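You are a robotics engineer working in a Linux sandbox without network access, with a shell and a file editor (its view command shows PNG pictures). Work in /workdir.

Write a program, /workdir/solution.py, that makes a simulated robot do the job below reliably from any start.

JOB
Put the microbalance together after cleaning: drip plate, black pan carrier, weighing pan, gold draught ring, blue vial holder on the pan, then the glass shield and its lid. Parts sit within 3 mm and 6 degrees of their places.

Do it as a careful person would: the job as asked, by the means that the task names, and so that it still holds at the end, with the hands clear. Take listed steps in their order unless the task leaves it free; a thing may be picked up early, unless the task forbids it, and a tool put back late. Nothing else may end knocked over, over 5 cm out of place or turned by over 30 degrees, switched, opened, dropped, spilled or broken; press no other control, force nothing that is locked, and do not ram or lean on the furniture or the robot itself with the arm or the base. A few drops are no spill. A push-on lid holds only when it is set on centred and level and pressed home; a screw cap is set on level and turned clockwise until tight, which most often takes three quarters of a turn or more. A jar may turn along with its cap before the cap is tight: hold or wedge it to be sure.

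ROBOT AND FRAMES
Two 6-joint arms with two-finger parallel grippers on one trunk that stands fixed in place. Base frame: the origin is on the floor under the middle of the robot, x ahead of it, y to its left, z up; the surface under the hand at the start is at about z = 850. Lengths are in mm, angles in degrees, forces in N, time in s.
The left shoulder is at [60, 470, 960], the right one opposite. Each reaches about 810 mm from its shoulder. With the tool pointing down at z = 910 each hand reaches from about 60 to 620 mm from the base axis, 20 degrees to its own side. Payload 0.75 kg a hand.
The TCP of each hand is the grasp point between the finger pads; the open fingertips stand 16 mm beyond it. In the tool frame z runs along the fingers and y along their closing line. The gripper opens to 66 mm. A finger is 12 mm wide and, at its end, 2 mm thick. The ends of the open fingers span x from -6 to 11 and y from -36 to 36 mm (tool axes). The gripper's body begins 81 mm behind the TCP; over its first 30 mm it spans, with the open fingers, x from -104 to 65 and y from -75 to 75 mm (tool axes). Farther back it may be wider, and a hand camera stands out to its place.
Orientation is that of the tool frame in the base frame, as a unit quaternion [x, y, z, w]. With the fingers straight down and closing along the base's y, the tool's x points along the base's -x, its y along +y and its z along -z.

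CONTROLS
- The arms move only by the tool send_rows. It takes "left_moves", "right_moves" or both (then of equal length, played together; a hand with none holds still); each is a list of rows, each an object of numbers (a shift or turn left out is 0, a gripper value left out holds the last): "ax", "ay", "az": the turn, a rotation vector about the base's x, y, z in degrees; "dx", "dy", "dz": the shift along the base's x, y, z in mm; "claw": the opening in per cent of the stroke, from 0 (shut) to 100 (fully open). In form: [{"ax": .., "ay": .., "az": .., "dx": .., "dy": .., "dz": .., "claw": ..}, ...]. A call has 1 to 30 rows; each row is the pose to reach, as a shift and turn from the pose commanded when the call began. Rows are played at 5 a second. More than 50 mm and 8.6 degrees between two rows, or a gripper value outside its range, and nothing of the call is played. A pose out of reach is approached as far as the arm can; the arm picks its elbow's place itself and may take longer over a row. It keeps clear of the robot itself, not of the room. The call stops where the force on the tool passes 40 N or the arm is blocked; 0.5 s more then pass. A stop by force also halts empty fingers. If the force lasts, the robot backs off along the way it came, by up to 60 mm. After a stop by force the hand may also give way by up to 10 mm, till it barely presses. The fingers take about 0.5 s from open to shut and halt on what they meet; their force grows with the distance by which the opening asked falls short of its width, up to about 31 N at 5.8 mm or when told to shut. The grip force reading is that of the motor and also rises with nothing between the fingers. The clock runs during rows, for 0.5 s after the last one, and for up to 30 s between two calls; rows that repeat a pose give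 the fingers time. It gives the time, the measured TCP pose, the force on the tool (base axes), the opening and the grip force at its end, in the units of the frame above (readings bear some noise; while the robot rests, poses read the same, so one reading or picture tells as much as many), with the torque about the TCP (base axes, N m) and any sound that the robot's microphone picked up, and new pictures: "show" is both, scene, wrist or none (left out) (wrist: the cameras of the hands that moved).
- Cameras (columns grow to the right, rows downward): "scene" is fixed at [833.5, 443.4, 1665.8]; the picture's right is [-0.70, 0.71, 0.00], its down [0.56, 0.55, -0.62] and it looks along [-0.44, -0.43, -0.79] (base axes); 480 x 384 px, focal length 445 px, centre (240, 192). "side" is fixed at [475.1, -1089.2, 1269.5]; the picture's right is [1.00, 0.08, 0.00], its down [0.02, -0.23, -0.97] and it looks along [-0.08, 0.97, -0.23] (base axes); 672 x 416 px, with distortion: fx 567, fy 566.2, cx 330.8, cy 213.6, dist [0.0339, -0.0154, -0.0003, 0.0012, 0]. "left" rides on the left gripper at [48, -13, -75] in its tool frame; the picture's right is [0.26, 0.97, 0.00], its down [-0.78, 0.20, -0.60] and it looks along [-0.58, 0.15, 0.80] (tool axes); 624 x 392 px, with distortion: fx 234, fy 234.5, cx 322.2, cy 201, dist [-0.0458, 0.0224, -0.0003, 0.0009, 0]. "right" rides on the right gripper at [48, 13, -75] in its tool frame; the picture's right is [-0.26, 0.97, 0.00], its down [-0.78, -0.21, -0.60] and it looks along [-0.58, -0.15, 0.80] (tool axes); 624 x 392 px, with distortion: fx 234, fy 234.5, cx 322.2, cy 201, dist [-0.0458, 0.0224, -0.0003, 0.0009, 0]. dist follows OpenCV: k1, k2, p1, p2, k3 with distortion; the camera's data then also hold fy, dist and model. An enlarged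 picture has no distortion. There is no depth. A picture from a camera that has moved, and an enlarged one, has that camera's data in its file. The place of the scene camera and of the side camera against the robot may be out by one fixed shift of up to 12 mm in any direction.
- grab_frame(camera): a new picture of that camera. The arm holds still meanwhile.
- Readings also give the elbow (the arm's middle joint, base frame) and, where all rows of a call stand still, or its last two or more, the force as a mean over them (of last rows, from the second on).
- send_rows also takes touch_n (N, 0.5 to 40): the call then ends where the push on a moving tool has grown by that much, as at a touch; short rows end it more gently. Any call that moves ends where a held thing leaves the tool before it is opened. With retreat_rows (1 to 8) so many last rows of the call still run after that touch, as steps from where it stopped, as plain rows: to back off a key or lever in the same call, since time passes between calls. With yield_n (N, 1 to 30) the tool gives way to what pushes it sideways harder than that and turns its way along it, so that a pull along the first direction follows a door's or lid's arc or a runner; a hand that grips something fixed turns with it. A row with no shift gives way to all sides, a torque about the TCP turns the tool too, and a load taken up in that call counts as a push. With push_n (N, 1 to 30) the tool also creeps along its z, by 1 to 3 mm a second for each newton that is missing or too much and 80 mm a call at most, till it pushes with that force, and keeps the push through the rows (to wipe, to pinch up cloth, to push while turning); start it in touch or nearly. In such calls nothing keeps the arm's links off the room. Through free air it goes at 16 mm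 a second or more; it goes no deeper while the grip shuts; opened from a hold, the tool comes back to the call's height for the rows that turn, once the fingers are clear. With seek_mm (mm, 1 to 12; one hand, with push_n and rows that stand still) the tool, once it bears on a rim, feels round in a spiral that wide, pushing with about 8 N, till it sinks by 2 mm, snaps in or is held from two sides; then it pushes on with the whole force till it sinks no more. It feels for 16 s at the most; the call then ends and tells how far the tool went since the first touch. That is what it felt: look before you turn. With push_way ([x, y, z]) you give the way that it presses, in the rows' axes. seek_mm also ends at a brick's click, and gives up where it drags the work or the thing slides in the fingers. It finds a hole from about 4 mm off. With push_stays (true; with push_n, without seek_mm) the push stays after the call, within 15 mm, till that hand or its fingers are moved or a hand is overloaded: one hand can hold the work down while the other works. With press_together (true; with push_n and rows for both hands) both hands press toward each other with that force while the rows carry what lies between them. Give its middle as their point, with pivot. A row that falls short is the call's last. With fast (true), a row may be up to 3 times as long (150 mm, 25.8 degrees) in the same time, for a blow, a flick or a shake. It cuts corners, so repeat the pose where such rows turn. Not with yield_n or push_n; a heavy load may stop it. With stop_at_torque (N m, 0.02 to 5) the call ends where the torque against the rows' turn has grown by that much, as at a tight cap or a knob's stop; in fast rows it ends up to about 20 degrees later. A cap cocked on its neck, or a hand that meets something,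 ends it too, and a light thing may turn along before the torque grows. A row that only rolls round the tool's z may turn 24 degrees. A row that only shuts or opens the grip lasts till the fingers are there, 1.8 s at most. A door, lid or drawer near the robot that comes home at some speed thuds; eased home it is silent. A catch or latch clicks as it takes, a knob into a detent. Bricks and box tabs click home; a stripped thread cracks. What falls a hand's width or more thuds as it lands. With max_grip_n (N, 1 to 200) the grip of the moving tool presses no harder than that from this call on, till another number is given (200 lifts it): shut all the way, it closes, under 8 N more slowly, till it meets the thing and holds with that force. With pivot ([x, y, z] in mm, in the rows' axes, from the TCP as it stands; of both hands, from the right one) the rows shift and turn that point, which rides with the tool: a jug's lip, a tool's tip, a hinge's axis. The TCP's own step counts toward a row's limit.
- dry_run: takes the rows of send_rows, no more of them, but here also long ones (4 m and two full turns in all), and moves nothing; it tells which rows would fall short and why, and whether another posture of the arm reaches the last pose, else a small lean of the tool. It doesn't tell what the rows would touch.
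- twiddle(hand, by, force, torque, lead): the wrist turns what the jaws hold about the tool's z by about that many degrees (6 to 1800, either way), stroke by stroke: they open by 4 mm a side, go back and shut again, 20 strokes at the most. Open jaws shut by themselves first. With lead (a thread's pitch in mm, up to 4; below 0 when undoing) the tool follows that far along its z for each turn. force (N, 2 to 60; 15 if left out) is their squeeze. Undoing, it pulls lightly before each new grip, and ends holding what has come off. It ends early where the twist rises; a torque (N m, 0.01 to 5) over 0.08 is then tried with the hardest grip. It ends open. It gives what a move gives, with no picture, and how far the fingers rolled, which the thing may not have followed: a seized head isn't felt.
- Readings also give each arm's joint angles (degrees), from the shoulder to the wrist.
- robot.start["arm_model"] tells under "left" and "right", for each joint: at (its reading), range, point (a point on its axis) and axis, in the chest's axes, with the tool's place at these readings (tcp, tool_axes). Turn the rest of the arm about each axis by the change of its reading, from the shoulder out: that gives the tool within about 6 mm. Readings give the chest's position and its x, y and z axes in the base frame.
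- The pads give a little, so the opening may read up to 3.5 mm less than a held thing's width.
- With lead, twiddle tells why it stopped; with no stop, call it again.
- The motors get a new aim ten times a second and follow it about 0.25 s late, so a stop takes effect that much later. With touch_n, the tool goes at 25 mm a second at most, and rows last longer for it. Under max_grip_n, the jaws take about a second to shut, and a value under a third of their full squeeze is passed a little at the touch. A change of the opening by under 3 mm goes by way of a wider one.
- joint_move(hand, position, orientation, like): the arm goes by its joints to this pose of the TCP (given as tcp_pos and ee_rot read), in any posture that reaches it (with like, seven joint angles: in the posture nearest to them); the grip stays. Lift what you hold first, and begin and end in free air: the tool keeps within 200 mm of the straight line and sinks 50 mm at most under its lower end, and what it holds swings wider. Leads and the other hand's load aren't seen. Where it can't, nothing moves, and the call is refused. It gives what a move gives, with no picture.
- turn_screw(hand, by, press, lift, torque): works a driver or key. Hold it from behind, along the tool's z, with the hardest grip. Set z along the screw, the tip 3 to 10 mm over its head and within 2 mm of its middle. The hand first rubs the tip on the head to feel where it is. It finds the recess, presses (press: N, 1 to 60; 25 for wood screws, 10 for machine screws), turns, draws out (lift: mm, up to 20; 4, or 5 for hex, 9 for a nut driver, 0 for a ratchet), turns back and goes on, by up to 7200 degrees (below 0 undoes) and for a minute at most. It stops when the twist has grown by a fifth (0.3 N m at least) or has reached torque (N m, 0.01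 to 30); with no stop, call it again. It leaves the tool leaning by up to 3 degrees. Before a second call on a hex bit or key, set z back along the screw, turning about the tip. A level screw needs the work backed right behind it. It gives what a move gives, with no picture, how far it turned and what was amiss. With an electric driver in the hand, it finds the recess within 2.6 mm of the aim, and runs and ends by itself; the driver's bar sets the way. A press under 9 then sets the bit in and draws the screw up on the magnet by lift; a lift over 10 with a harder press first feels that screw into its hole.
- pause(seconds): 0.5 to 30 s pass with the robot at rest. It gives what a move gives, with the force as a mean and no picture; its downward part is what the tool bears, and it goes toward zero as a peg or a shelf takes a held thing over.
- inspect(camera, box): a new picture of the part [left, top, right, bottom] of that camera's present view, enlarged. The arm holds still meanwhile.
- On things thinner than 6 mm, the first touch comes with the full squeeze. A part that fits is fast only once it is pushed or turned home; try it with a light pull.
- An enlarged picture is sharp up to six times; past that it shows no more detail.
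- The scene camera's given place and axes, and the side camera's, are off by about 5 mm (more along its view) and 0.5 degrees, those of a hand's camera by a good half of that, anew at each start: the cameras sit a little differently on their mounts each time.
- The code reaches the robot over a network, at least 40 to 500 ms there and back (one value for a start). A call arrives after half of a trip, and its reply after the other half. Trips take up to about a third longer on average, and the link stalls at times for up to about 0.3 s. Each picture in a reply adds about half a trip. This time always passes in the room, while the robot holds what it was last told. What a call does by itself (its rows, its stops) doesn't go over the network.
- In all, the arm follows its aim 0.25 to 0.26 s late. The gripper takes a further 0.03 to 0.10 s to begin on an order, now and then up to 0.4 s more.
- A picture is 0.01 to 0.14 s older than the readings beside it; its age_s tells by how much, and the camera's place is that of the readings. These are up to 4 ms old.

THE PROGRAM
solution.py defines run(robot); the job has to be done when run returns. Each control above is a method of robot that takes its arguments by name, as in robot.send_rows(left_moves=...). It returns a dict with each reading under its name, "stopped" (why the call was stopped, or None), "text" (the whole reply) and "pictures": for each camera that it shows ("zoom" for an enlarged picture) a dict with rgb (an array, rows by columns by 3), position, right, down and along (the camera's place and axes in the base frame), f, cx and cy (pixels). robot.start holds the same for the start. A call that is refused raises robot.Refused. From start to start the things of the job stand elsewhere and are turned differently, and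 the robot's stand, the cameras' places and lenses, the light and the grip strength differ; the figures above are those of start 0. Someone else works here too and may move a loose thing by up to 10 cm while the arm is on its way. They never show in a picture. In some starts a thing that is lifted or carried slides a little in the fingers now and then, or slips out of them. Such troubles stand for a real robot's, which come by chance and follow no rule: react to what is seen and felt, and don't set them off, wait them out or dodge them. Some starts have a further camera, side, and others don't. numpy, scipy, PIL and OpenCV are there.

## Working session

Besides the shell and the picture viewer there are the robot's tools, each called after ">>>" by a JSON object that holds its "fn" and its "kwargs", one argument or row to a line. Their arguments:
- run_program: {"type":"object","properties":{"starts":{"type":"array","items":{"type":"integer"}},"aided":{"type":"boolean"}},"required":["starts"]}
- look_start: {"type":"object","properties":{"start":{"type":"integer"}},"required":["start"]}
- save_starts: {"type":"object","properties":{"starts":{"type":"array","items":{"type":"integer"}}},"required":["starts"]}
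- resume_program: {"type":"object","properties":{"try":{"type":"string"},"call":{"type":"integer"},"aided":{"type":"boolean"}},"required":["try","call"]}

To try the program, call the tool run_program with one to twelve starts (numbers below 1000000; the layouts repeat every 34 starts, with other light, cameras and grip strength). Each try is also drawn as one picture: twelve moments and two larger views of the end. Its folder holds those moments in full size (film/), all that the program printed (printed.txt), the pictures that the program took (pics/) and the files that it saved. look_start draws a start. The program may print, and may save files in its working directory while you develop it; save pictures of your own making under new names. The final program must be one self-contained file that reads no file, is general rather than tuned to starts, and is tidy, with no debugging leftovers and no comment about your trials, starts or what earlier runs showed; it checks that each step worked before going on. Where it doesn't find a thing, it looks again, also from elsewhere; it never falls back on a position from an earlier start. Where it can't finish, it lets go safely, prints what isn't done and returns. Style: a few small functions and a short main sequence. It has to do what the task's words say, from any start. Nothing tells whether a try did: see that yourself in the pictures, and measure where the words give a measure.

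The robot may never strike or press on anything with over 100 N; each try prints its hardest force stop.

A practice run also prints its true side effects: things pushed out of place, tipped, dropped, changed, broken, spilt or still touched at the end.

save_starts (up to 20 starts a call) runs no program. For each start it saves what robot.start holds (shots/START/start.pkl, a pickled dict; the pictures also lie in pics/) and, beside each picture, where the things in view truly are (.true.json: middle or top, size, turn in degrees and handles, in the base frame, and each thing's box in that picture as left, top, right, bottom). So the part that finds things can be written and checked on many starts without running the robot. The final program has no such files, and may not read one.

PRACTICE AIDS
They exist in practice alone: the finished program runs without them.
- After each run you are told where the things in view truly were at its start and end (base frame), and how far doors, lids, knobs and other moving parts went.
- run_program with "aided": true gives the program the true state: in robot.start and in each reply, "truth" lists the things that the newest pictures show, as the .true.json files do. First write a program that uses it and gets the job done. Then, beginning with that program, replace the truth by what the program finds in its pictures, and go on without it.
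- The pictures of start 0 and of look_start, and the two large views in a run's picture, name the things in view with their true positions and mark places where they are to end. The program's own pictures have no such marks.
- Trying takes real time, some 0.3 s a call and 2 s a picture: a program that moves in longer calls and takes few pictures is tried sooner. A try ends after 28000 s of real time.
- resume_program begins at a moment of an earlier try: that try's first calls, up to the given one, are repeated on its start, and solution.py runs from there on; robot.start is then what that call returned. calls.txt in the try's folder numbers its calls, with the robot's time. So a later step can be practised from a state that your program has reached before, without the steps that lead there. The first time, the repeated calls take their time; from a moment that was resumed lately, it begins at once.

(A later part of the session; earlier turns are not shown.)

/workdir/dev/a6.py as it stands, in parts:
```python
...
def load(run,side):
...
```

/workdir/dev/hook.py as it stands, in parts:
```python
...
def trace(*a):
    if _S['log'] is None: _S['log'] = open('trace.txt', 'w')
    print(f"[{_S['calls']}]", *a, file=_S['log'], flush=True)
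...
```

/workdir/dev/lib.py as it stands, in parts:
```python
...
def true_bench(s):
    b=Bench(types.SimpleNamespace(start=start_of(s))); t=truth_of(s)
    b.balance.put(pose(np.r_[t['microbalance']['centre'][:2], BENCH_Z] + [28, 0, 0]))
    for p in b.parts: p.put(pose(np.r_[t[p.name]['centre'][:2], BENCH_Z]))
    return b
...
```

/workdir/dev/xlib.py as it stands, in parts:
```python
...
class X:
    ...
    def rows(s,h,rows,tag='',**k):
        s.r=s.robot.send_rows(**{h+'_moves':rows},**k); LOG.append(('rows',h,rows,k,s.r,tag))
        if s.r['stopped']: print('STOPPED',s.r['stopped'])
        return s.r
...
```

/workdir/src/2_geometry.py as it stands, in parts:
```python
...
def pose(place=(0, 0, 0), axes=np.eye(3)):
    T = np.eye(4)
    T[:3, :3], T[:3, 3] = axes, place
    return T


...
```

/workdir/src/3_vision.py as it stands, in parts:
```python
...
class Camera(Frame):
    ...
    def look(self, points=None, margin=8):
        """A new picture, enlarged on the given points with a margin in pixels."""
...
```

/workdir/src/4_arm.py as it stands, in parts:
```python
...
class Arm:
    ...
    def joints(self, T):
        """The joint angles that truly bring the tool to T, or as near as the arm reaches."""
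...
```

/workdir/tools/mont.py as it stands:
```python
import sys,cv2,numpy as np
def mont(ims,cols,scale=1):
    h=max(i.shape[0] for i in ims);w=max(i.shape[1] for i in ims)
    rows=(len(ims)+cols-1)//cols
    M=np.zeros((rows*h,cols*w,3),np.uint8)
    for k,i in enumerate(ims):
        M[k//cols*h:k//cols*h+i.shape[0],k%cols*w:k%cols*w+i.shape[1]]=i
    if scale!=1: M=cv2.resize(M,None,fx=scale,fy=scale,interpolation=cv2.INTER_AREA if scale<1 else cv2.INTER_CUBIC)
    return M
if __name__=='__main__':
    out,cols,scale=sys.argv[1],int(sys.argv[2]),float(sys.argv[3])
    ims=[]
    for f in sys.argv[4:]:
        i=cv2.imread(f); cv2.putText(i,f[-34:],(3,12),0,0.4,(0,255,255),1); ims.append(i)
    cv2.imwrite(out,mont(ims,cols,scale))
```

```bash
cd /workdir && cat dev/hook.py dev/lib.py dev/show.py tools/build.py; ls runs/; ls runs/009_start0
```

```text
# ======== development hooks (not in the final program)
import pickle as _pk, time as _time, traceback as _tb, io as _io
np.set_printoptions(suppress=True, precision=1, linewidth=220)
_S = dict(n=0, log=None, robot=None, calls=0, pics=0, truth={})
def trace(*a):
    if _S['log'] is None: _S['log'] = open('trace.txt', 'w')
    print(f"[{_S['calls']}]", *a, file=_S['log'], flush=True)
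class _P(_pk.Pickler):
    def persistent_id(self, o):
        if isinstance(o, _Spy): return 'robot'
    def reducer_override(self, o):
        if type(o) is View:
            ok, png = cv2.imencode('.png', o.rgb)
            return (dict, (dict(kind='View', png=png.tobytes(), f=o.f, centre=o.centre, camera=o.camera),))
        return NotImplemented
def _frames(bench):
    d = {'balance': bench.balance, **{p.name: p for p in bench.parts}, **{c.name: c for c in bench.cameras}}
    for a in bench.arms: d.update({a.side + '.read': a.read, a.side + '.tool': a.tool, a.side: a.camera})
    return d
def _state(bench, views):
    F = _frames(bench); name = {id(f): k for k, f in F.items()}
    return dict(frames={k: (f.local.copy(), name.get(id(f.parent))) for k, f in F.items()},
                arms={a.side: (a.opening, a.q.copy(), a.load and a.load.name) for a in bench.arms},
                views=[(v.camera.name, v.f, v.centre, cv2.imencode('.png', v.rgb)[1].tobytes()) for v in views],
                truth=dict(_S['truth']), calls=_S['calls'])
def before(tag, bench, views, *args):
    _S['before'] = dict(_state(bench, []), args=[getattr(a, 'side', None) or getattr(a, 'name', None) or a for a in args if not isinstance(a, np.ndarray)] + [a for a in args if isinstance(a, np.ndarray)])
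def shown(tag, bench, views, bodies, arm=None):
    _S['n'] += 1
    st = _state(bench, views); st['tag'] = tag; st['before'] = _S.pop('before', None)
    _pk.dump(st, open(f"look{_S['n']:03d}.pkl", 'wb'))
    solids = bench.solids()
    txt = ' '.join(f"{getattr(b, 'name', 'balance').split()[-1]}:" + ','.join('%.2f/%d' % match([v], b, solids) for v in views) for b in bodies)
    if arm: txt += f' bias {arm.tool.local[:3, 3]} {turn_between(np.eye(4), arm.tool.local)}'
    if arm and arm.load:
        p = arm.load; t = _S['truth'].get(p.name); tb = _S['truth'].get('microbalance')
        txt += f' part {p.place - bench.balance.place} lean {lean(p.T):.1f} pad {apply(inv(pose(p.place, p.T[:3,:3] @ euler("Z", bearing((inv(p.T) @ arm.tool.T)[:3, 1]) - 90))), apply(arm.tool.T, PAD))} tilt {180 - lean(inv(p.local)):.1f} roll {np.degrees(np.arcsin(p.local[1, 2])):.1f}'
        if t and tb: txt += f" TRUE {np.array(t['centre']) - p.T[:3, 2] * p.height / 2 - [tb['centre'][0] + 28, tb['centre'][1], 850]} {t['tilt']}"
    trace(f"look{_S['n']}", tag, txt)
class _Spy:
    def __init__(s, robot): s._r = robot; s.start = robot.start; s.Refused = robot.Refused; s._see(robot.start)
    def _see(s, r):
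        for t in r.get('truth') or []:
            o = _S['truth'].get(t['name']); _S['truth'][t['name']] = t
            if o and 'foot_top_z' in t and t['foot_top_z'][0] < 853 and o['foot_top_z'][0] < 853 and norm(np.subtract(o['centre'], t['centre'])) > 3: trace('MOVED', t['name'], o['centre'], t['centre'], t['tilt'])
    def __getattr__(s, k):
        f = getattr(s._r, k)
        def g(**kw):
            r = f(**kw); _S['calls'] += 1; _S['pics'] += len(r.get('pictures') or {}); s._see(r)
            if r.get('stopped'): trace('STOPPED', r['stopped'])
            if 'heard' in r.get('text', '') or 'sound' in r.get('text', ''): trace('SOUND', [l for l in r['text'].split('\n') if 'heard' in l or 'sound' in l])
            if k == 'send_rows':
                _S.setdefault('rows', []).append((_S['calls'], kw, {a: b for a, b in r.items() if a not in ('text', 'truth', 'pictures')}))
            return r
        return g
_run = run
def run(robot):
    t0 = _time.time(); c0 = _time.process_time()
    try: _run(_Spy(robot))
    except Exception: trace(_tb.format_exc()); print(_tb.format_exc()[-600:])
    _pk.dump(_S.get('rows'), open('rows.pkl', 'wb'))
    print(f"calls {_S['calls']} pics {_S['pics']} real {_time.time() - t0:.0f} cpu {_time.process_time() - c0:.0f}")
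import sys,os,pickle,types,glob,json,time
os.chdir('/workdir'); sys.path[:0]=['tools']
from build import source
from mont import mont
exec(compile(source(),'solution_dev','exec'))
_S['log']=sys.stdout
def truth_of(s):
    T={}
    for f in glob.glob(f'shots/{s}/pics/*.true.json'):
        for t in json.load(open(f))['things']: T[t['name']]=t
    return T
def start_of(s): return pickle.load(open(f'shots/{s}/start.pkl','rb'))
def true_bench(s):
    b=Bench(types.SimpleNamespace(start=start_of(s))); t=truth_of(s)
    b.balance.put(pose(np.r_[t['microbalance']['centre'][:2], BENCH_Z] + [28, 0, 0]))
    for p in b.parts: p.put(pose(np.r_[t[p.name]['centre'][:2], BENCH_Z]))
    return b
_B={}
def restore(run,n,when='after'):
    """bench and views of a logged look"""
    st=pickle.load(open(f'runs/{run}/look{n:03d}.pkl','rb'))
    if 'b' not in _B: _B['b']=Bench(types.SimpleNamespace(start=start_of(0))); _B['cams']={c.name:c for c in _B['b'].cameras}
    b=_B['b']; S=st['before'] if when=='before' and st.get('before') else st
    b.cameras=[c for k,c in _B['cams'].items() if k in S['frames']]
    F=_frames(b)
    for k,(T,par) in S['frames'].items():
        F[k].local=T.copy()
        if isinstance(F[k],Part): F[k].parent=F[par] if par else None
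    for a in b.arms:
        a.opening,a.q,ld=S['arms'][a.side]; a.load=F[ld] if ld else None; a.pose_links(a.q)
        for f,s in zip(a.fingers,(1,-1)): f.local=pose((0,s*a.opening/2,0))
    V=[View(dict(f=f,cx=c[0]+.5,cy=c[1]+.5,rgb=cv2.imdecode(np.frombuffer(p,np.uint8),1)),F[nm]) for nm,f,c,p in st['views']]
    return b,V,st
def draw(v,bodies,solids,scale=1,col=(0,255,0),sp=7):
    im=cv2.resize(v.rgb[:,:,::-1],None,fx=scale,fy=scale,interpolation=cv2.INTER_CUBIC)
    for b in bodies:
        for p in v.edges(b,solids,sp).pixels: cv2.circle(im,tuple(int(round(x)) for x in ((p+.5)*scale-.5)*16),12,col,-1,cv2.LINE_AA,4)
    return im
exec(open('/workdir/dev/lib.py').read())
# show.py run cols scale n[:view][r] ...
run,cols,scale=sys.argv[1],int(sys.argv[2]),float(sys.argv[3]); ims=[]
for a in sys.argv[4:]:
    raw=a.endswith('r'); a=a.rstrip('r'); r=run
    if '/' in a: r,a=a.split('/')
    n,_,k=a.partition(':'); b,V,st=restore(r,int(n))
    for i,v in enumerate(V):
        if not k or str(i) in k:
            im=draw(v,[] if raw else [b.balance]+b.parts,b.solids(),scale); cv2.putText(im,f'{n} {st["tag"]}',(3,12),0,.45,(0,0,255),1); ims.append(im)
cv2.imwrite('view/a.png',mont(ims,cols))
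import os,sys,re
os.chdir('/workdir')
def source(final=False):
    s=''.join(open('src/'+f).read() for f in sorted(os.listdir('src')) if f.endswith('.py'))
    if final: return ''.join(l for l in s.splitlines(True) if '#DBG' not in l)
    return s+'\n\n'+open('dev/hook.py').read()
if __name__=='__main__':
    s=source('final' in sys.argv)
    for a in sys.argv[1:]:
        if a.endswith('.py'): s+='\n'+open(a).read()
    open('solution.py','w').write(s); compile(s,'solution.py','exec'); print(len(s.splitlines()),'lines')
003_start5
004_start5
005_start5
006_start17
006_start2
006_start26
006_start32
006_start5
007_start17
007_start5
008_start2
009_start0
009_start15
009_start17
009_start21
009_start26
009_start3
009_start32
009_start9
calls.txt
film
film.png
look001.pkl
look002.pkl
look003.pkl
look004.pkl
look005.pkl
look006.pkl
look007.pkl
look008.pkl
look009.pkl
look010.pkl
look011.pkl
look012.pkl
look013.pkl
look014.pkl
look015.pkl
look016.pkl
look017.pkl
look018.pkl
look019.pkl
look020.pkl
look021.pkl
look022.pkl
look023.pkl
look024.pkl
look025.pkl
look026.pkl
look027.pkl
look028.pkl
look029.pkl
look030.pkl
look031.pkl
look032.pkl
look033.pkl
look034.pkl
look035.pkl
look036.pkl
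look037.pkl
look038.pkl
look039.pkl
look040.pkl
look041.pkl
look042.pkl
look043.pkl
look044.pkl
look045.pkl
look046.pkl
look047.pkl
look048.pkl
look049.pkl
look050.pkl
look051.pkl
look052.pkl
look053.pkl
look054.pkl
look055.pkl
look056.pkl
look057.pkl
pics
printed.txt
rows.pkl
solution.py
trace.txt
```

```bash
cd /workdir && cut -c1-220 runs/009_start0/trace.txt | head -120
```

```text
[0] travel left 0 0 0 116.0
[1] travel right 0 0 0 170.1
[8] look1 calibrate balance:0.69/374,0.61/324,0.62/241,0.54/367,0.58/457,0.58/555 plate:0.62/271,0.64/226,0.00/0,0.67/319,0.65/403,0.00/0 carrier:0.00/0,0.64/54,0.65/57,0.60/67,0.57/88,0.61/104 pan:0.63/135,0.55/115,0.57
[8] plan drip plate right cost 16.4 100.2 to [470.1 -67.9 850. ] tilt 20 [ 35.8  61.7  36.8   4.9  62.  -14.4] [49.1 47.8 62.8 -2.1 49.5  5.7]
[9] travel right 0 0 0 22.8
[11] look2 sight_part plate:0.56/622 bias [-1.2 -0.3  1.9] [ 2.4  1.7 -1. ]
[11]   shift [-2.   1.8  7.8] 3.7
[12]     left [0.9 0.2 3.6]
[13] look3 sight_part plate:0.59/765 bias [-1.   0.2  2.9] [ 2.5  1.6 -1.1]
[13]   shift [  1.2  -0.5 -11.5] 0.3
[14]     left [ 1.7 -0.5 -3.6]
[14]   shift [ 1.7 -0.5 -7.6] 0.4
[15]     left [0.  0.8 1.3]
[16] grip drip plate 1.7 [-30.3  26.    8.7]
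[17] travel right 0 0 0 19.1
[21] look4 sight_load plate:0.59/438,0.64/752,0.65/705 balance:0.00/0,0.00/0,0.15/23 bias [-0.2 -0.2  0.8] [ 1.8  1.2 -3.2] part [-110.  -159.2   29.1] lean 2.1 pad [-1.6 40.9  9.4] tilt 19.9 roll 1.2 TRUE [-109.8 -159.2
[21]   shift [-3.   1.2 -5.1] 2.1
[22]     left [ 0.1 -0.4 -2. ]
[22]   shift [ 0.1 -0.4 -7. ] 0.4
[23]     left [ 0.2  1.2 -3. ]
[23]   shift [ 0.2  1.2 -3. ] 0.4
[24]     left [ 0.9 -2.4 -3.5]
[24]   shift [ 0.9 -2.4 -3.5] 0.9
[25]     left [1.8 1.  2.1]
[25]   shift [1.8 1.  7.1] 0.6
[26]     left [ 0.2 -0.9  1.1]
[26]   shift [ 0.2 -0.9 -3.9] 0.6
[27]     left [-0.7 -0.1 -2.4]
[27]   shift [-0.7 -0.1 -2.4] 0.7
[28]     left [-0.5  0.2 -0.7]
[28]   shift [-0.5  0.2 -9.7] 0.8
[29]     left [ 1.1 -0.6 -1.2]
[32] look5 sight_load plate:0.60/522,0.64/760,0.67/730 balance:0.00/0,0.00/0,0.00/0 bias [0.2 0.  2. ] [ 1.9  1.4 -3.3] part [-114.4 -157.2   10.2] lean 0.8 pad [-1.5 40.8  9.1] tilt 19.9 roll 1.2 TRUE [-113.9 -156.9   1
[32]   shift [ 1.4 -0.8 -5.7] 0.8
[33]     left [0.2 0.3 0. ]
[33]   shift [ 0.2  0.3 -4.5] 0.8
[34]     left [ 0.4  0.3 -0.5]
[37] look6 sight_load plate:0.62/556,0.59/749,0.68/741 balance:0.00/0,0.00/0,0.00/0 bias [ 0.1 -0.2  2. ] [ 1.8  1.3 -3.3] part [-113.3 -158.4    0.6] lean 0.8 pad [-1.5 40.7  9. ] tilt 19.8 roll 1.2 TRUE [-112.9 -157.9 
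[40] look7 released plate:0.62/759 bias [ 0.1 -0.8  1.7] [ 2.   1.3 -3.3]
[40] result drip plate [-0.5 -0.9 -0.3] 0.1
[40] plan drip plate left cost 1.2 1.2 to [583.1  90.1 902. ] tilt 30 [-51.4  62.9  37.5   8.8  50.6 -17.5] [-31.7  54.3  43.6  -2.7  52.2   5.4]
[40] travel right 0 0 0 22.1
[42] travel left 0 20 0 18.0
[43] STOPPED stopped in row 24 (left hand): the force on the tool passed its limit at 40 N (the readings are from after the stop); the commanded pose is now the measured one
[43] TROUBLE a move was stopped: stopped in row 24 (left hand): the force on the tool passed its limit at 40 N (the readings are from after the stop); the commanded pose is now the measured one 12.5
[46] look8 trouble plate:0.16/352,0.57/68,0.61/132 bias [0. 0. 0.] [0. 0. 0.]
[47] MOVED drip plate [470.0, -68.0, 857.0] [481.0, -136.0, 857.0] 0
[48] travel left 0 0 0 33.7
[55] TRUTH {'name': 'drip plate', 'centre': [481.0, -136.0, 857.0], 'size': [84.0, 84.0, 14.0], 'yaw': -130.0, 'tilt': 0, 'foot_top_z': [850.0, 864.0]}
[55] look9 after trouble plate:0.67/259,0.68/217,0.00/0,0.65/333,0.64/422,0.00/0
[55] plan drip plate left cost 10.6 10.6 to [583.1  90.1 902. ] tilt 45 [-55.1  71.   28.1  17.   38.2 -24.2] [-27.4  50.3  57.4 -30.7  33.7  43.4]
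[56] travel left 0 0 0 18.5
[58] look10 sight_part plate:0.65/345 bias [ 4.1 11.5  6. ] [ 0.2  2.8 -0.8]
[58]   shift [-11.2 -14.3  23.3] 4.3
[59] MOVED drip plate [481.0, -136.0, 857.0] [477.0, -146.0, 857.0] 0
[59]     left [2.7 4.  8.8]
[60] look11 sight_part plate:0.05/904 bias [ 3.2 11.5  5.1] [ 0.5  2.6 -1. ]
[60] TROUBLE the drip plate is not where it was 13.2
[63] look12 trouble plate:0.09/513,0.35/71,0.13/139 bias [ 3.2 11.5  5.1] [ 0.5  2.6 -1. ]
[65] travel left 0 0 0 43.8
[72] TRUTH {'name': 'drip plate', 'centre': [475.0, -148.0, 857.0], 'size': [84.0, 84.0, 14.0], 'yaw': -126.0, 'tilt': 0, 'foot_top_z': [850.0, 864.0]}
[72] look13 after trouble plate:0.64/258,0.64/217,0.00/0,0.61/324,0.55/392,0.00/0
[72] plan drip plate left cost 11.4 11.4 to [583.1  90.1 902. ] tilt 50 [-57.8  68.5  35.8  30.4  27.6 -36.7] [-43.   45.5  69.   59.   34.4 -77.6]
[73] travel left 0 0 0 18.7
[75] look14 sight_part plate:0.58/375 bias [ 4.7 15.2  6.5] [-0.3  2.6 -0.8]
[75]   shift [ -4.6 -12.9  19.6] 2.3
[76]     left [ 0.8  6.4 -1.8]
[77] look15 sight_part plate:0.69/981 bias [ 5.4 15.6  5.7] [ 0.   2.7 -0.7]
[77]   shift [ 0.9  4.7 -6.8] 0.6
[78]     left [ 0.3 -1.7  8.2]
[78]   shift [ 0.3 -1.7 13.2] 0.5
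[79]     left [-0.3  2.6 -5.6]
[79]   shift [-0.3  2.6 -5.6] 0.4
[80]     left [ 1.9 -3.8 11.2]
[80]   shift [ 1.9 -3.8 11.2] 1.2
[81]     left [ -1.6   1.9 -11. ]
[81]   shift [ -1.6   1.9 -11. ] 0.5
[82]     left [-0.7  0.5  0.5]
[82]   shift [-0.7  0.5 -4.5] 0.5
[83]     left [ 0.1 -1.   1.7]
[83]   shift [ 0.1 -1.  -9.3] 0.4
[84]     left [ 0.5  0.9 -3.8]
[84]   shift [ 0.5  0.9 -7.8] 0.7
[85]     left [-0.2 -0.3 -0.3]
[86] grip drip plate 2.3 [27.7 31.6 10.1]
[86] TROUBLE the hand does not hold the drip plate 2.3
[89] look16 trouble plate:0.30/314,0.49/80,0.58/126 bias [ 5.4 15.6  5.7] [ 0.   2.7 -0.7]
[91] travel left 0 0 0 22.4
[98] TRUTH {'name': 'drip plate', 'centre': [473.0, -149.0, 857.0], 'size': [84.0, 84.0, 14.0], 'yaw': -128.0, 'tilt': 0, 'foot_top_z': [850.0, 864.0]}
[98] look17 after trouble plate:0.66/258,0.66/217,0.00/0,0.65/312,0.65/373,0.00/0
[98] plan drip plate left cost 11.5 11.5 to [583.1  90.1 902. ] tilt 50 [-58.2  68.9  34.7  29.3  28.1 -36. ] [-43.1  45.8  68.3  58.3  34.3 -77.2]
[99] travel left 0 0 0 18.7
[100] MOVED drip plate [473.0, -149.0, 857.0] [471.0, -156.0, 857.0] 0
[101] look18 sight_part plate:0.57/404 bias [ 6.5 20.6  4.4] [ 0.1  2.6 -0.8]
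[101]   shift [ -5.6 -12.   18.6] 1.6
[102] MOVED drip plate [471.0, -156.0, 857.0] [469.0, -162.0, 857.0] 0
[102] MOVED draught ring [402.0, -179.0, 873.0] [399.0, -181.0, 873.0] 0
[102]     left [3.8 3.  2.8]
[103] look19 sight_part plate:0.19/948 bias [ 6.9 21.8  3.2] [-0.4  2.9 -0. ]
[103] TROUBLE the drip plate is not where it was 13.2
[106] look20 trouble plate:0.27/500,0.33/75,0.13/134 bias [ 6.9 21.8  3.2] [-0.4  2.9 -0. ]
[108] travel left 0 0 0 35.6
[115] TRUTH {'name': 'drip plate', 'centre': [469.0, -162.0, 857.0], 'size': [84.0, 84.0, 14.0], 'yaw': -126.0, 'tilt': 0, 'foot_top_z': [850.0, 864.0]}
[115] look21 after trouble plate:0.65/237,0.67/200,0.00/0,0.64/299,0.60/342,0.00/0
[115] plan pan carrier left cost 1.8 1.8 to [583.1  90.1 918. ] tilt 30 [-50.1   4.5 129.5  48.8  31.6 -86.3] [-38.2  51.9  42.6   1.   52.6  -2.4]
[116] travel left 0 0 0 23.0
[118] look22 sight_part carrier:0.78/280 bias [-4.7 12.6  5.2] [-2.7  1.  -1.6]
[118]   shift [-8.2  6.3 -8. ] 3.9
[119]     left [ 0.7 -1.2 -0. ]
[120] look23 sight_part carrier:0.76/403 bias [-4.1 12.5  5.1] [-2.6  1.3 -1.7]
[120]   shift [ 1.6 -1.1 -4.8] 0.7
[121]     left [-0.  -1.6  0.7]
[121]   shift [-0.  -1.6  5.7] 1.0
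[122]     left [-0.1  2.3 -3. ]
[122]   shift [-0.1  2.3 -8. ] 0.7
[123]     left [ 1.3 -0.5  0.3]
[123]   shift [  1.3  -0.5 -10.7] 0.5
[124]     left [-1.5 -0.4 -0.4]
[124]   shift [-1.5 -0.4 -4.4] 0.5
[125]     left [0.5 0.4 0.4]
```

```bash
cd /workdir && cat > dev/b1.py <<'EOF'
exec(open('/workdir/dev/lib.py').read())
import re
D={}
for run in sorted(glob.glob('runs/009_*'))+['runs/008_start2']:
    r=run[5:]; lines=open(run+'/trace.txt').read().split('\n')
    for l in lines:
        m=re.search(r'look(\d+) (sight_part|sight_load|released) \w+:([\d.]+)/',l)
        if not m or float(m[3])<0.45: continue
        st=pickle.load(open(f'{run}/look{int(m[1]):03d}.pkl','rb'))
        bias=re.search(r'bias \[(.*?)\]',l)[1]; bias=np.array(bias.split(),float)
        side=min(('left','right'),key=lambda s:norm(st['frames'][s+'.tool'][0][:3,3]-bias))
        tb=st['truth']['microbalance']['centre']; off=st['frames']['balance'][0][:3,3]-[tb[0]+28,tb[1],850]
        read=st['frames'][side+'.read'][0]; true=pose(-off)@read@st['frames'][side+'.tool'][0]
        D.setdefault((r,side),[]).append(dict(n=int(m[1]),tag=m[2],read=read,true=true,load=st['arms'][side][2],q=st['arms'][side][1],off=off))
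pickle.dump(D,open('dev/bias.pkl','wb'))
for k,v in D.items(): print(k,len(v),v[0]['off'])
EOF
python dev/b1.py
```

```text
('009_start0', 'right') 6 [0.1 0.1 0. ]
('009_start0', 'left') 40 [0.1 0.1 0. ]
('009_start15', 'right') 6 [0.1 0.  0. ]
('009_start15', 'left') 30 [0.1 0.  0. ]
('009_start17', 'right') 12 [0.1 0.2 0. ]
('009_start17', 'left') 42 [0.1 0.2 0. ]
('009_start21', 'right') 12 [0.1 0.1 0. ]
('009_start21', 'left') 44 [0.1 0.1 0. ]
('009_start26', 'left') 40 [0.2 0.2 0. ]
('009_start26', 'right') 5 [0.2 0.2 0. ]
('009_start3', 'left') 42 [-0.1  0.   0. ]
('009_start32', 'right') 11 [ 0.2 -0.2  0. ]
('009_start9', 'right') 28 [0.  0.1 0. ]
('009_start9', 'left') 6 [0.  0.1 0. ]
('008_start2', 'left') 42 [ 0.2 -0.1  0. ]
```

```bash
cd /workdir && cat > dev/b2.py <<'EOF'
exec(open('/workdir/dev/lib.py').read())
D=pickle.load(open('dev/bias.pkl','rb'))
b=true_bench(0); A={a.side:a for a in b.arms}
np.set_printoptions(precision=2)
for k in [('009_start0','left'),('009_start9','right'),('009_start17','left')]:
    a=A[k[1]]; print(k)
    for d in D[k][::2]:
        q0=a.joints(d['read']); q1=a.joints(d['true'])
        print(d['n'],d['tag'][:10].ljust(10),(d['load'] or '')[-5:].ljust(5),q0.round(0),q1-q0,(d['true']-d['read'])[:3,3].round(1))
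EOF
python dev/b2.py
```

```text
('009_start0', 'left')
10 sight_part       [-55.  71.  26.  16.  41. -22.] [ 1.35  2.44 -4.73 -3.58  4.42  3.21] [ 8.3  8.  -7. ]
15 sight_part       [-58.  68.  32.  26.  31. -32.] [ 1.66  0.99 -1.89 -5.22  2.48  4.91] [11.3 10.6 -7.6]
22 sight_part       [-50.   1. 127.  42.  37. -78.] [ 2.19  0.86 -0.83 -0.89  1.67  0.96] [ 7.3 12.1 -1.7]
24 sight_load rrier [-36.  51.  39.  -4.  59.   2.] [ 1.27  2.75 -4.97 -2.31  5.45  2.23] [ 3.1  5.6 -4.8]
26 sight_load rrier [-36.  52.  44.  -1.  52.   3.] [ 1.27  1.89 -3.25 -2.64  4.11  2.72] [ 2.8  6.1 -5.7]
28 sight_part       [-57.  39.  75. -13.  35.  25.] [ 1.34  0.89 -1.41 -1.84  3.76  0.91] [ 3.6  7.2 -4.9]
30 sight_load g pan [-37.  54.  34.   3.  60.  -1.] [ 0.94  2.14 -3.65 -1.37  4.02  0.24] [ 2.9  6.3 -6.1]
32 sight_load g pan [-37.  50.  45.   2.  51.  -1.] [ 1.02  1.86 -3.16 -1.59  3.92  0.57] [ 3.4  6.3 -5.9]
34 sight_part       [-63.  66.  29.   2.  38.  -1.] [ 1.43  2.2  -3.13 -1.83  2.74 -0.4 ] [ 12.9   6.2 -10.6]
36 sight_load  ring [-42.  45.  51.  23.  43. -29.] [ 0.83  1.66 -2.64 -1.01  3.6  -0.55] [ 6.   8.7 -7.4]
38 sight_load  ring [-42.  44.  65.  30.  29. -40.] [ 0.93  1.42 -2.06 -1.36  2.88  0.03] [ 8.   9.7 -7.3]
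40 sight_part       [-51.  26.  89. -21.  37.  35.] [ 1.55  0.96 -1.43 -1.85  4.08  1.3 ] [ 2.1  6.3 -3.6]
42 sight_load older [-37.  55.  27.   3.  66.  -1.] [ 1.22  2.24 -3.77 -2.35  3.9   2.24] [ 2.5  6.3 -6.5]
44 sight_load older [-37.  51.  38.   3.  59.  -2.] [ 1.32  2.16 -3.7  -2.6   4.11  2.64] [ 3.4  6.3 -5.8]
46 sight_part       [-42.   8. 100.  12.  40. -18.] [ 1.62  1.22 -1.29 -2.25  2.56  1.39] [ 4.2  7.6 -5.9]
48 sight_load hield [-38.  51.  22.  -8.  75.  14.] [ 1.06  3.11 -5.34 -1.37  5.09 -0.21] [ 2.5  6.2 -6.4]
50 sight_load hield [-39.  47.  41.  -6.  59.  16.] [ 1.09  2.07 -3.44 -1.53  4.32  0.49] [ 2.9  5.9 -5.8]
52 sight_part       [-26.  35.  80.  40.  43. -64.] [ 1.4   0.83 -1.33 -2.48  0.92  3.69] [ 3.9  9.2 -3.5]
54 sight_load d lid [-36.  48.  31.  -2.  64.  -1.] [ 1.13  2.72 -4.43 -1.99  4.67  1.24] [ 2.9  5.3 -7.9]
56 sight_load d lid [-37.  46.  39.   2.  56.  -1.] [ 1.28  2.21 -3.71 -2.48  4.23  1.77] [ 3.9  5.9 -6.6]
('009_start9', 'right')
2 sight_part       [39. 38. 76. -3. 48.  7.] [-0.62 -0.26  0.25  1.75  0.27 -1.16] [-0.9 -2.2  0.5]
4 sight_load plate [ 50.  56.  29.   4.  76. -13.] [-0.32 -0.16  0.26  0.82  0.04  0.75] [ 0.  -1.1  0.2]
6 sight_load plate [ 51.  56.  37.   1.  68. -13.] [-0.37  0.16 -0.36  0.86  0.6   0.58] [ 0.4 -1.4 -0.1]
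8 sight_part       [ 71.  34.  80. -18.  39.  29.] [-0.34 -0.28  0.2   1.13  0.44  0.67] [ 0.2 -2.9  0. ]
10 sight_load rrier [48. 48. 45.  0. 57. -2.] [-0.34 -0.21  0.36  0.9  -0.05  0.73] [ 0.1 -1.6 -0.1]
12 sight_load rrier [47. 48. 51.  1. 51. -2.] [-0.33 -0.06  0.    0.79  0.29  1.02] [ 0.5 -1.6  0.2]
14 sight_part       [ 34.  21. 102. -35.  38.  62.] [-0.62 -0.25  0.12  1.52 -0.04 -0.28] [-0.7 -2.8 -0.3]
16 sight_load g pan [47. 48. 46.  1. 57. -2.] [-0.35 -0.14  0.28  0.88 -0.02  0.65] [ 0.3 -1.5 -0.3]
18 sight_load g pan [48. 48. 49. -1. 53. -1.] [-0.32 -0.06 -0.02  0.82  0.31  0.97] [ 0.3 -1.5  0.2]
20 sight_part       [ 64.  -7. 126. -34.  43.  64.] [-0.67 -0.34  0.01  1.77  0.38 -0.22] [-1.  -3.  -0.5]
22 sight_load  ring [47. 49. 39.  1. 62. -1.] [-0.36 -0.08  0.07  0.96  0.23  0.61] [ 0.1 -1.4  0.1]
24 sight_load  ring [48. 48. 51. -2. 51. -0.] [-0.38 -0.07  0.03  0.98  0.28  0.63] [ 0.4 -1.7  0. ]
32 sight_part       [73. 56. 31. -4. 64.  4.] [-0.32 -0.2   0.4   0.88  0.04  0.82] [ 0.4 -1.5 -0.7]
36 sight_part       [73. 55. 32. -4. 64.  5.] [-0.3  -0.22  0.36  0.82  0.15  0.79] [ 0.3 -1.8 -0.4]
('009_start17', 'left')
8 sight_part       [-54.  28.  93.  22.  34. -40.] [-1.43 -0.28  0.48  2.8  -1.29 -2.55] [-5.  -8.   2.9]
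10 sight_load plate [-39.  56.  30.   1.  65.  -5.] [-0.96 -1.3   2.55  1.95 -2.71 -0.59] [-2.5 -4.4  1.8]
12 sight_load plate [-39.  55.  42.   0.  55.  -5.] [-1.01 -0.53  1.03  2.05 -1.54 -0.97] [-2.7 -5.2  1.6]
14 sight_part       [-62.  54.  48.  -2.  50.   1.] [-1.29 -0.12  0.18  2.75 -1.17 -2.58] [-4.9 -5.8  2. ]
16 sight_load rrier [-35.  55.  32.  -2.  65.   1.] [-1.44 -1.05  2.1   3.72 -2.47 -4.22] [-1.6 -4.4  1.3]
18 sight_load rrier [-35.  54.  39.  -3.  59.   2.] [-1.49 -0.78  1.52  3.96 -2.02 -4.71] [-2.  -4.8  1.6]
29 sight_part       [-62.  54.  50.  -5.  49.   6.] [-1.48 -0.24  0.5   3.41 -1.6  -3.01] [-5.1 -5.7  1.3]
31 sight_load g pan [-34.  55.  33.  -3.  64.   2.] [-1.78 -0.8   1.53  4.88 -1.88 -6.62] [-1.9 -4.6  1.4]
33 sight_load g pan [-35.  54.  38.  -3.  60.   2.] [-1.77 -0.69  1.32  5.01 -1.9  -6.83] [-1.6 -4.9  1.7]
35 sight_part       [-52.  50.  50.  -5.  52.   8.] [-1.97 -0.47  0.84  5.64 -1.77 -8.41] [-3.6 -5.2  1.6]
37 sight_load  ring [-34.  56.  23.  -4.  72.   6.] [-1.61 -1.46  2.9   4.2  -2.95 -4.92] [-1.3 -4.3  1. ]
39 sight_load  ring [-34.  54.  40.  -5.  57.   7.] [-1.67 -0.93  1.81  4.59 -2.4  -5.92] [-2.2 -4.9  1.3]
41 sight_part       [-44.  27.  90. -38.  45.  67.] [-1.93 -1.35  2.16  3.17 -4.24 -5.58] [-4.6 -1.  -2.4]
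43 sight_load older [-34.  50.  40.  -4.  56.   6.] [-1.41 -0.56  1.08  3.7  -1.7  -3.7 ] [-2.  -5.   1.5]
45 sight_load older [-35.  49.  45.  -4.  52.   6.] [-1.42 -0.53  0.96  3.69 -1.53 -3.79] [-2.5 -5.2  1.7]
47 sight_part       [-38.   1. 110.  22.  40. -40.] [-1.65 -0.39  0.52  3.21 -0.92 -3.12] [-1.6 -5.9  3.1]
49 sight_load hield [-40.  51.  24.   2.  72.  -5.] [-1.26 -0.71  1.48  2.91 -1.93 -2.57] [-1.4 -4.8  1.9]
51 sight_load hield [-40.  49.  39.   3.  58.  -5.] [-1.4  -0.38  0.75  3.6  -1.43 -3.64] [-2.1 -5.5  2.5]
53 sight_part       [-11.  29.  92. -45.  39.  73.] [-1.41 -0.87  1.45  2.86 -2.61 -3.31] [-4.5 -1.9 -3.4]
55 sight_load d lid [-35.  47.  38.  -2.  55.   3.] [-1.16 -0.67  1.27  2.63 -1.68 -1.86] [-2.8 -5.   1.7]
57 sight_load d lid [-35.  45.  44.  -4.  52.   3.] [-1.11 -0.7   1.24  2.54 -1.61 -1.88] [-3.  -4.5  1.9]
```

```bash
cd /workdir && python dev/show.py 009_start0 3 1.0 8 10 11 12:0 && python - <<'EOF'
import pickle,numpy as np
np.set_printoptions(suppress=True,precision=1,linewidth=200)
R=pickle.load(open('/workdir/runs/009_start0/rows.pkl','rb'))
for n,kw,r in R:
    if n in (42,43,56,57,59):
        k=[k for k in kw if 'moves' in k][0]; s=k.split('_')[0]
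        print(n,k,len(kw[k]),np.array(list(kw[k][-1].values())),r[s+'_tcp_pos'],r[s+'_wrist_force'],r[s+'_joint angles'])
EOF
```

```text
42 left_moves 2 [19.7] [292.6, 472.0, 1075.2] [0.5, 0.4, -1.0] [-1.2, -24.2, 0.0, 111.0, 0.9, 92.7, -1.2]
43 left_moves 26 [ 201.  -505.9 -194.8   -7.9  -26.8  -37. ] [509.0, 4.5, 913.1] [14.3, -18.1, 2.3] [47.9, 48.6, 0.0, 45.3, -7.0, 61.8, 14.1]
56 left_moves 2 [19.7] [297.3, 470.0, 1101.4] [6.5, -0.4, 5.6] [-0.5, -23.8, 0.0, 105.7, 0.5, 96.1, -0.1]
57 left_moves 27 [ 208.9 -571.7 -218.1  -13.9  -40.3  -38.6] [506.6, -95.5, 875.4] [-10.1, 16.4, 3.4] [54.5, 60.0, 0.0, 37.2, -15.7, 41.3, 22.0]
59 left_moves 14 [-13.3 -11.8  17.8  -2.2  -2.9  -0.5] [491.5, -112.8, 889.3] [9.3, -14.7, 6.1] [57.0, 57.9, 0.0, 40.9, -21.7, 36.5, 28.0]
```

View /workdir/view/a.png

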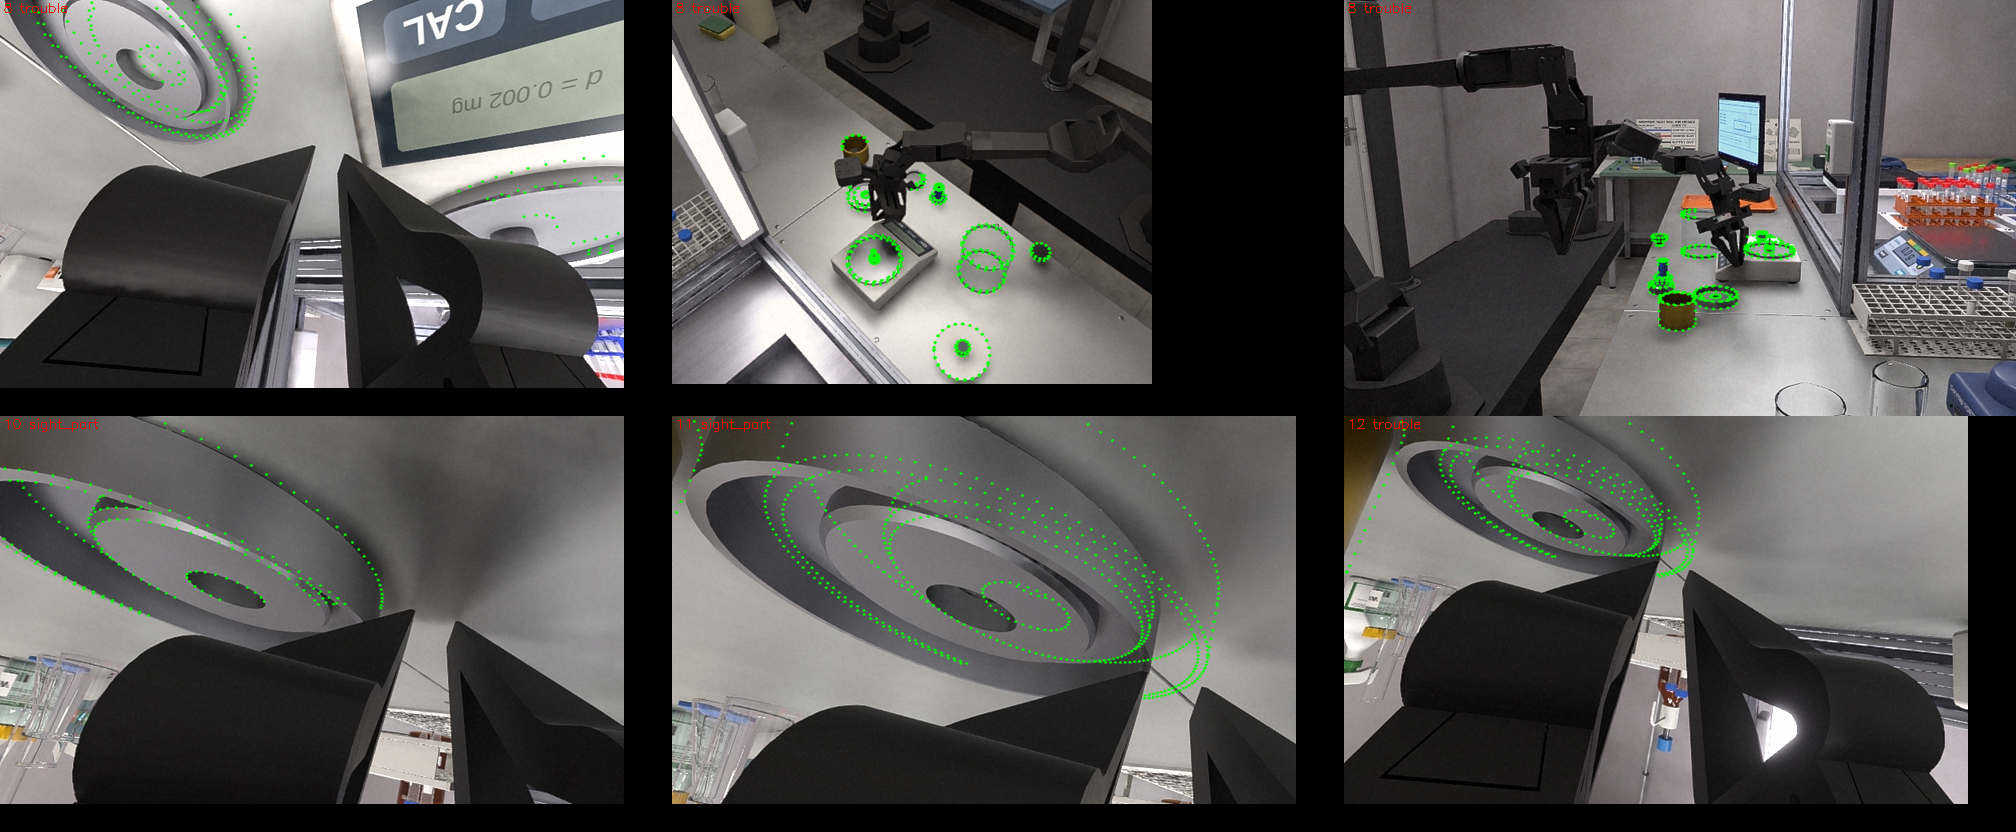

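```bash
cd /workdir && grep -v '  shift\|    left' runs/009_start9/trace.txt | cut -c1-330 | sed -n '38,100p'; cat runs/009_start9/printed.txt | cut -c1-300
```

```text
[112] travel right 0 0 0 23.0
[114] look20 sight_part ring:0.71/453 bias [ 2.  -2.4 -0.5] [-0.   1.   1.8]
[116] look21 sight_part ring:0.76/624 bias [ 2.3 -2.3 -0.4] [-0.2  0.6  1.4]
[121] grip draught ring 62.0 [ 0.1 -0.4 33.3]
[122] travel right 0 20 0 14.8
[126] look22 sight_load ring:0.67/516,0.67/512,0.80/253 balance:0.63/199,0.71/579,0.71/560 bias [ 0.7 -1.  -0.5] [-0.7  0.2  1.4] part [  1.2   5.4 104.1] lean 1.8 pad [ 0.2  0.1 33.4] tilt 30.3 roll -0.4 TRUE [  1.3   5.3 104. ] 2
[131] look23 sight_load ring:0.66/579,0.69/561,0.81/332 balance:0.65/394,0.67/696,0.71/686 bias [ 1.  -1.4 -0.2] [-0.6  0.1  1.5] part [-1.8 -1.5 69.9] lean 0.4 pad [ 0.3  0.1 33.4] tilt 30.3 roll -0.5 TRUE [-2.1 -1.1 70. ] 0
[138] look24 sight_load ring:0.61/526,0.66/567,0.79/239 balance:0.68/512,0.66/760,0.68/679 bias [ 0.8 -1.4 -0.5] [-0.6  0.2  1.6] part [ 0.   0.  54.5] lean 0.1 pad [ 0.3  0.1 33.3] tilt 30.3 roll -0.4 TRUE [ 0. -0. 55.] 0
[141] look25 released ring:0.72/464 bias [ 0.3 -1.4 -0.2] [-0.8  0.4  1.7]
[141] result draught ring [ 0.2  0.2 -0.5] 0.1
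[141] plan vial holder left cost 1.0 1.0 to [483.   -9.9 944.5] tilt 30 [-65.7  57.   45.3   0.   47.7  -0. ] [-48.6  50.9  38.3   0.   60.8  -0. ]
[141] travel right 0 0 70 20.9
[143] travel left 0 0 0 22.5
[145] look26 sight_part holder:0.69/318 bias [-1.4 -3.6  0.3] [ 0.2 -1.4 -0.1]
[147] look27 sight_part holder:0.70/416 bias [-1.2 -3.7  0.5] [ 0.2 -1.2 -0.1]
[150] grip vial holder 17.6 [-0.3  0.3 26. ]
[151] travel left 0 40 0 17.0
[155] look28 sight_load holder:0.63/274,0.42/145,0.64/295 balance:0.67/157,0.68/626,0.75/279 bias [-0.3 -2.5  0.4] [ 2.2 -1.4  2.7] part [  0.7  -3.4 121.8] lean 1.2 pad [-0.3  0.  25.5] tilt 29.2 roll 0.5 TRUE [  1.   -3.4 122. ] 1
[159] look29 sight_load holder:0.61/312,0.35/144,0.60/305 balance:0.68/239,0.63/486,0.72/349 bias [-0.7 -2.3  0.5] [ 2.1 -1.2  2.6] part [  0.6   1.4 105.7] lean 1.0 pad [ 0.   0.1 25.4] tilt 29.3 roll 0.6 TRUE [ -0.1   1.7 106. ] 1
[168] look30 sight_load holder:0.63/238,0.32/107,0.59/201 balance:0.67/276,0.67/455,0.71/440 bias [-0.8 -2.1  0.2] [ 2.2 -1.2  2.5] part [ 0.4 -0.3 94.5] lean 1.4 pad [ 0.2  0.2 25.3] tilt 29.3 roll 0.5 TRUE [ 0.  -0.5 95. ] 1
[171] look31 released holder:0.72/307 bias [-1.3 -2.1  0.7] [ 2.2 -1.   2.7]
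[171] result vial holder [ 0.8 -0.4 -0.1] 0.5
[171] plan glass shield right cost 1.0 1.0 to [483.   -9.9 902. ] tilt 30 [73.2 53.7 39.1 -4.1 57.1  5.1] [52.9 47.2 40.7 -4.  61.9  5. ]
[171] travel left 0 0 0 23.6
[173] travel right 0 0 0 23.0
[175] look32 sight_part shield:0.71/479 bias [ 1.4 -0.9  0. ] [-0.6  0.3  1.5]
[177] look33 sight_part shield:0.73/566 bias [ 1.5 -0.9 -0.1] [-0.5  0.3  1.5]
[187] grip glass shield 3.0 [-42.7  17.4  92.5]
[188] MOVED glass shield [304.0, 129.0, 900.0] [307.0, 127.0, 900.0] 0
[188] TROUBLE the hand does not hold the glass shield 0.0
[191] look34 trouble shield:0.10/443,0.17/245,0.03/200 bias [ 1.5 -0.9 -0.1] [-0.5  0.3  1.5] part [-180.3  139.2   15.3] lean 0.5 pad [ 0.2 46.5 92.5] tilt 29.9 roll 0.0 TRUE [-176.4  136.9    0. ] 0
[193] travel right 0 0 0 44.3
[200] TRUTH {'name': 'glass shield', 'centre': [307.0, 127.0, 900.0], 'size': [96.0, 96.0, 100.0], 'yaw': 82.0, 'tilt': 0, 'foot_top_z': [850.0, 950.0]}
[200] look35 after trouble shield:0.59/163,0.62/349,0.62/387,0.75/244,0.78/505,0.82/646
[200] plan glass shield right cost 1.0 1.0 to [483.   -9.9 902. ] tilt 30 [72.7 53.7 38.9 -3.7 57.2  5. ] [52.8 47.5 40.1 -3.7 62.3  4.8]
[201] travel right 0 0 0 23.0
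[203] look36 sight_part shield:0.69/476 bias [ 1.5 -0.9 -0.3] [-0.6  0.4  1.4]
[205] look37 sight_part shield:0.74/559 bias [ 1.5 -1.  -0.3] [-0.6  0.4  1.6]
[208] grip glass shield 2.8 [-42.5  16.4  92.3]
[209] travel right 0 100 0 17.0
[210] STOPPED stopped in row 11 (right hand): the held thing left the tool; the commanded pose is now the measured one
[210] TROUBLE a move was stopped: stopped in row 11 (right hand): the held thing left the tool; the commanded pose is now the measured one 0.0
[213] look38 trouble shield:0.16/445,0.09/288,0.17/248 bias [ 1.5 -1.  -0.3] [-0.6  0.4  1.6] part [-64.3  14.2 179.4] lean 1.9 pad [-1.1 46.5 92.3] tilt 29.4 roll 0.0 TRUE [-130.1  161.4   -2. ] 90
[215] travel right 0 0 0 56.9
[222] TRUTH {'name': 'glass shield', 'centre': [352.0, 150.0, 898.0], 'size': [96.0, 96.0, 100.0], 'yaw': 75.0, 'tilt': 90, 'foot_top_z': [832.0, 964.0]}
[222] look39 after trouble shield:0.14/121,0.12/347,0.13/385,0.03/225,0.07/399,0.06/513
TROUBLE the hand does not hold the glass shield
TROUBLE a move was stopped: stopped in row 11 (right hand): the held thing left the tool; the commanded pose is now the measured one
calls 222 pics 88 real 721 cpu 47
```

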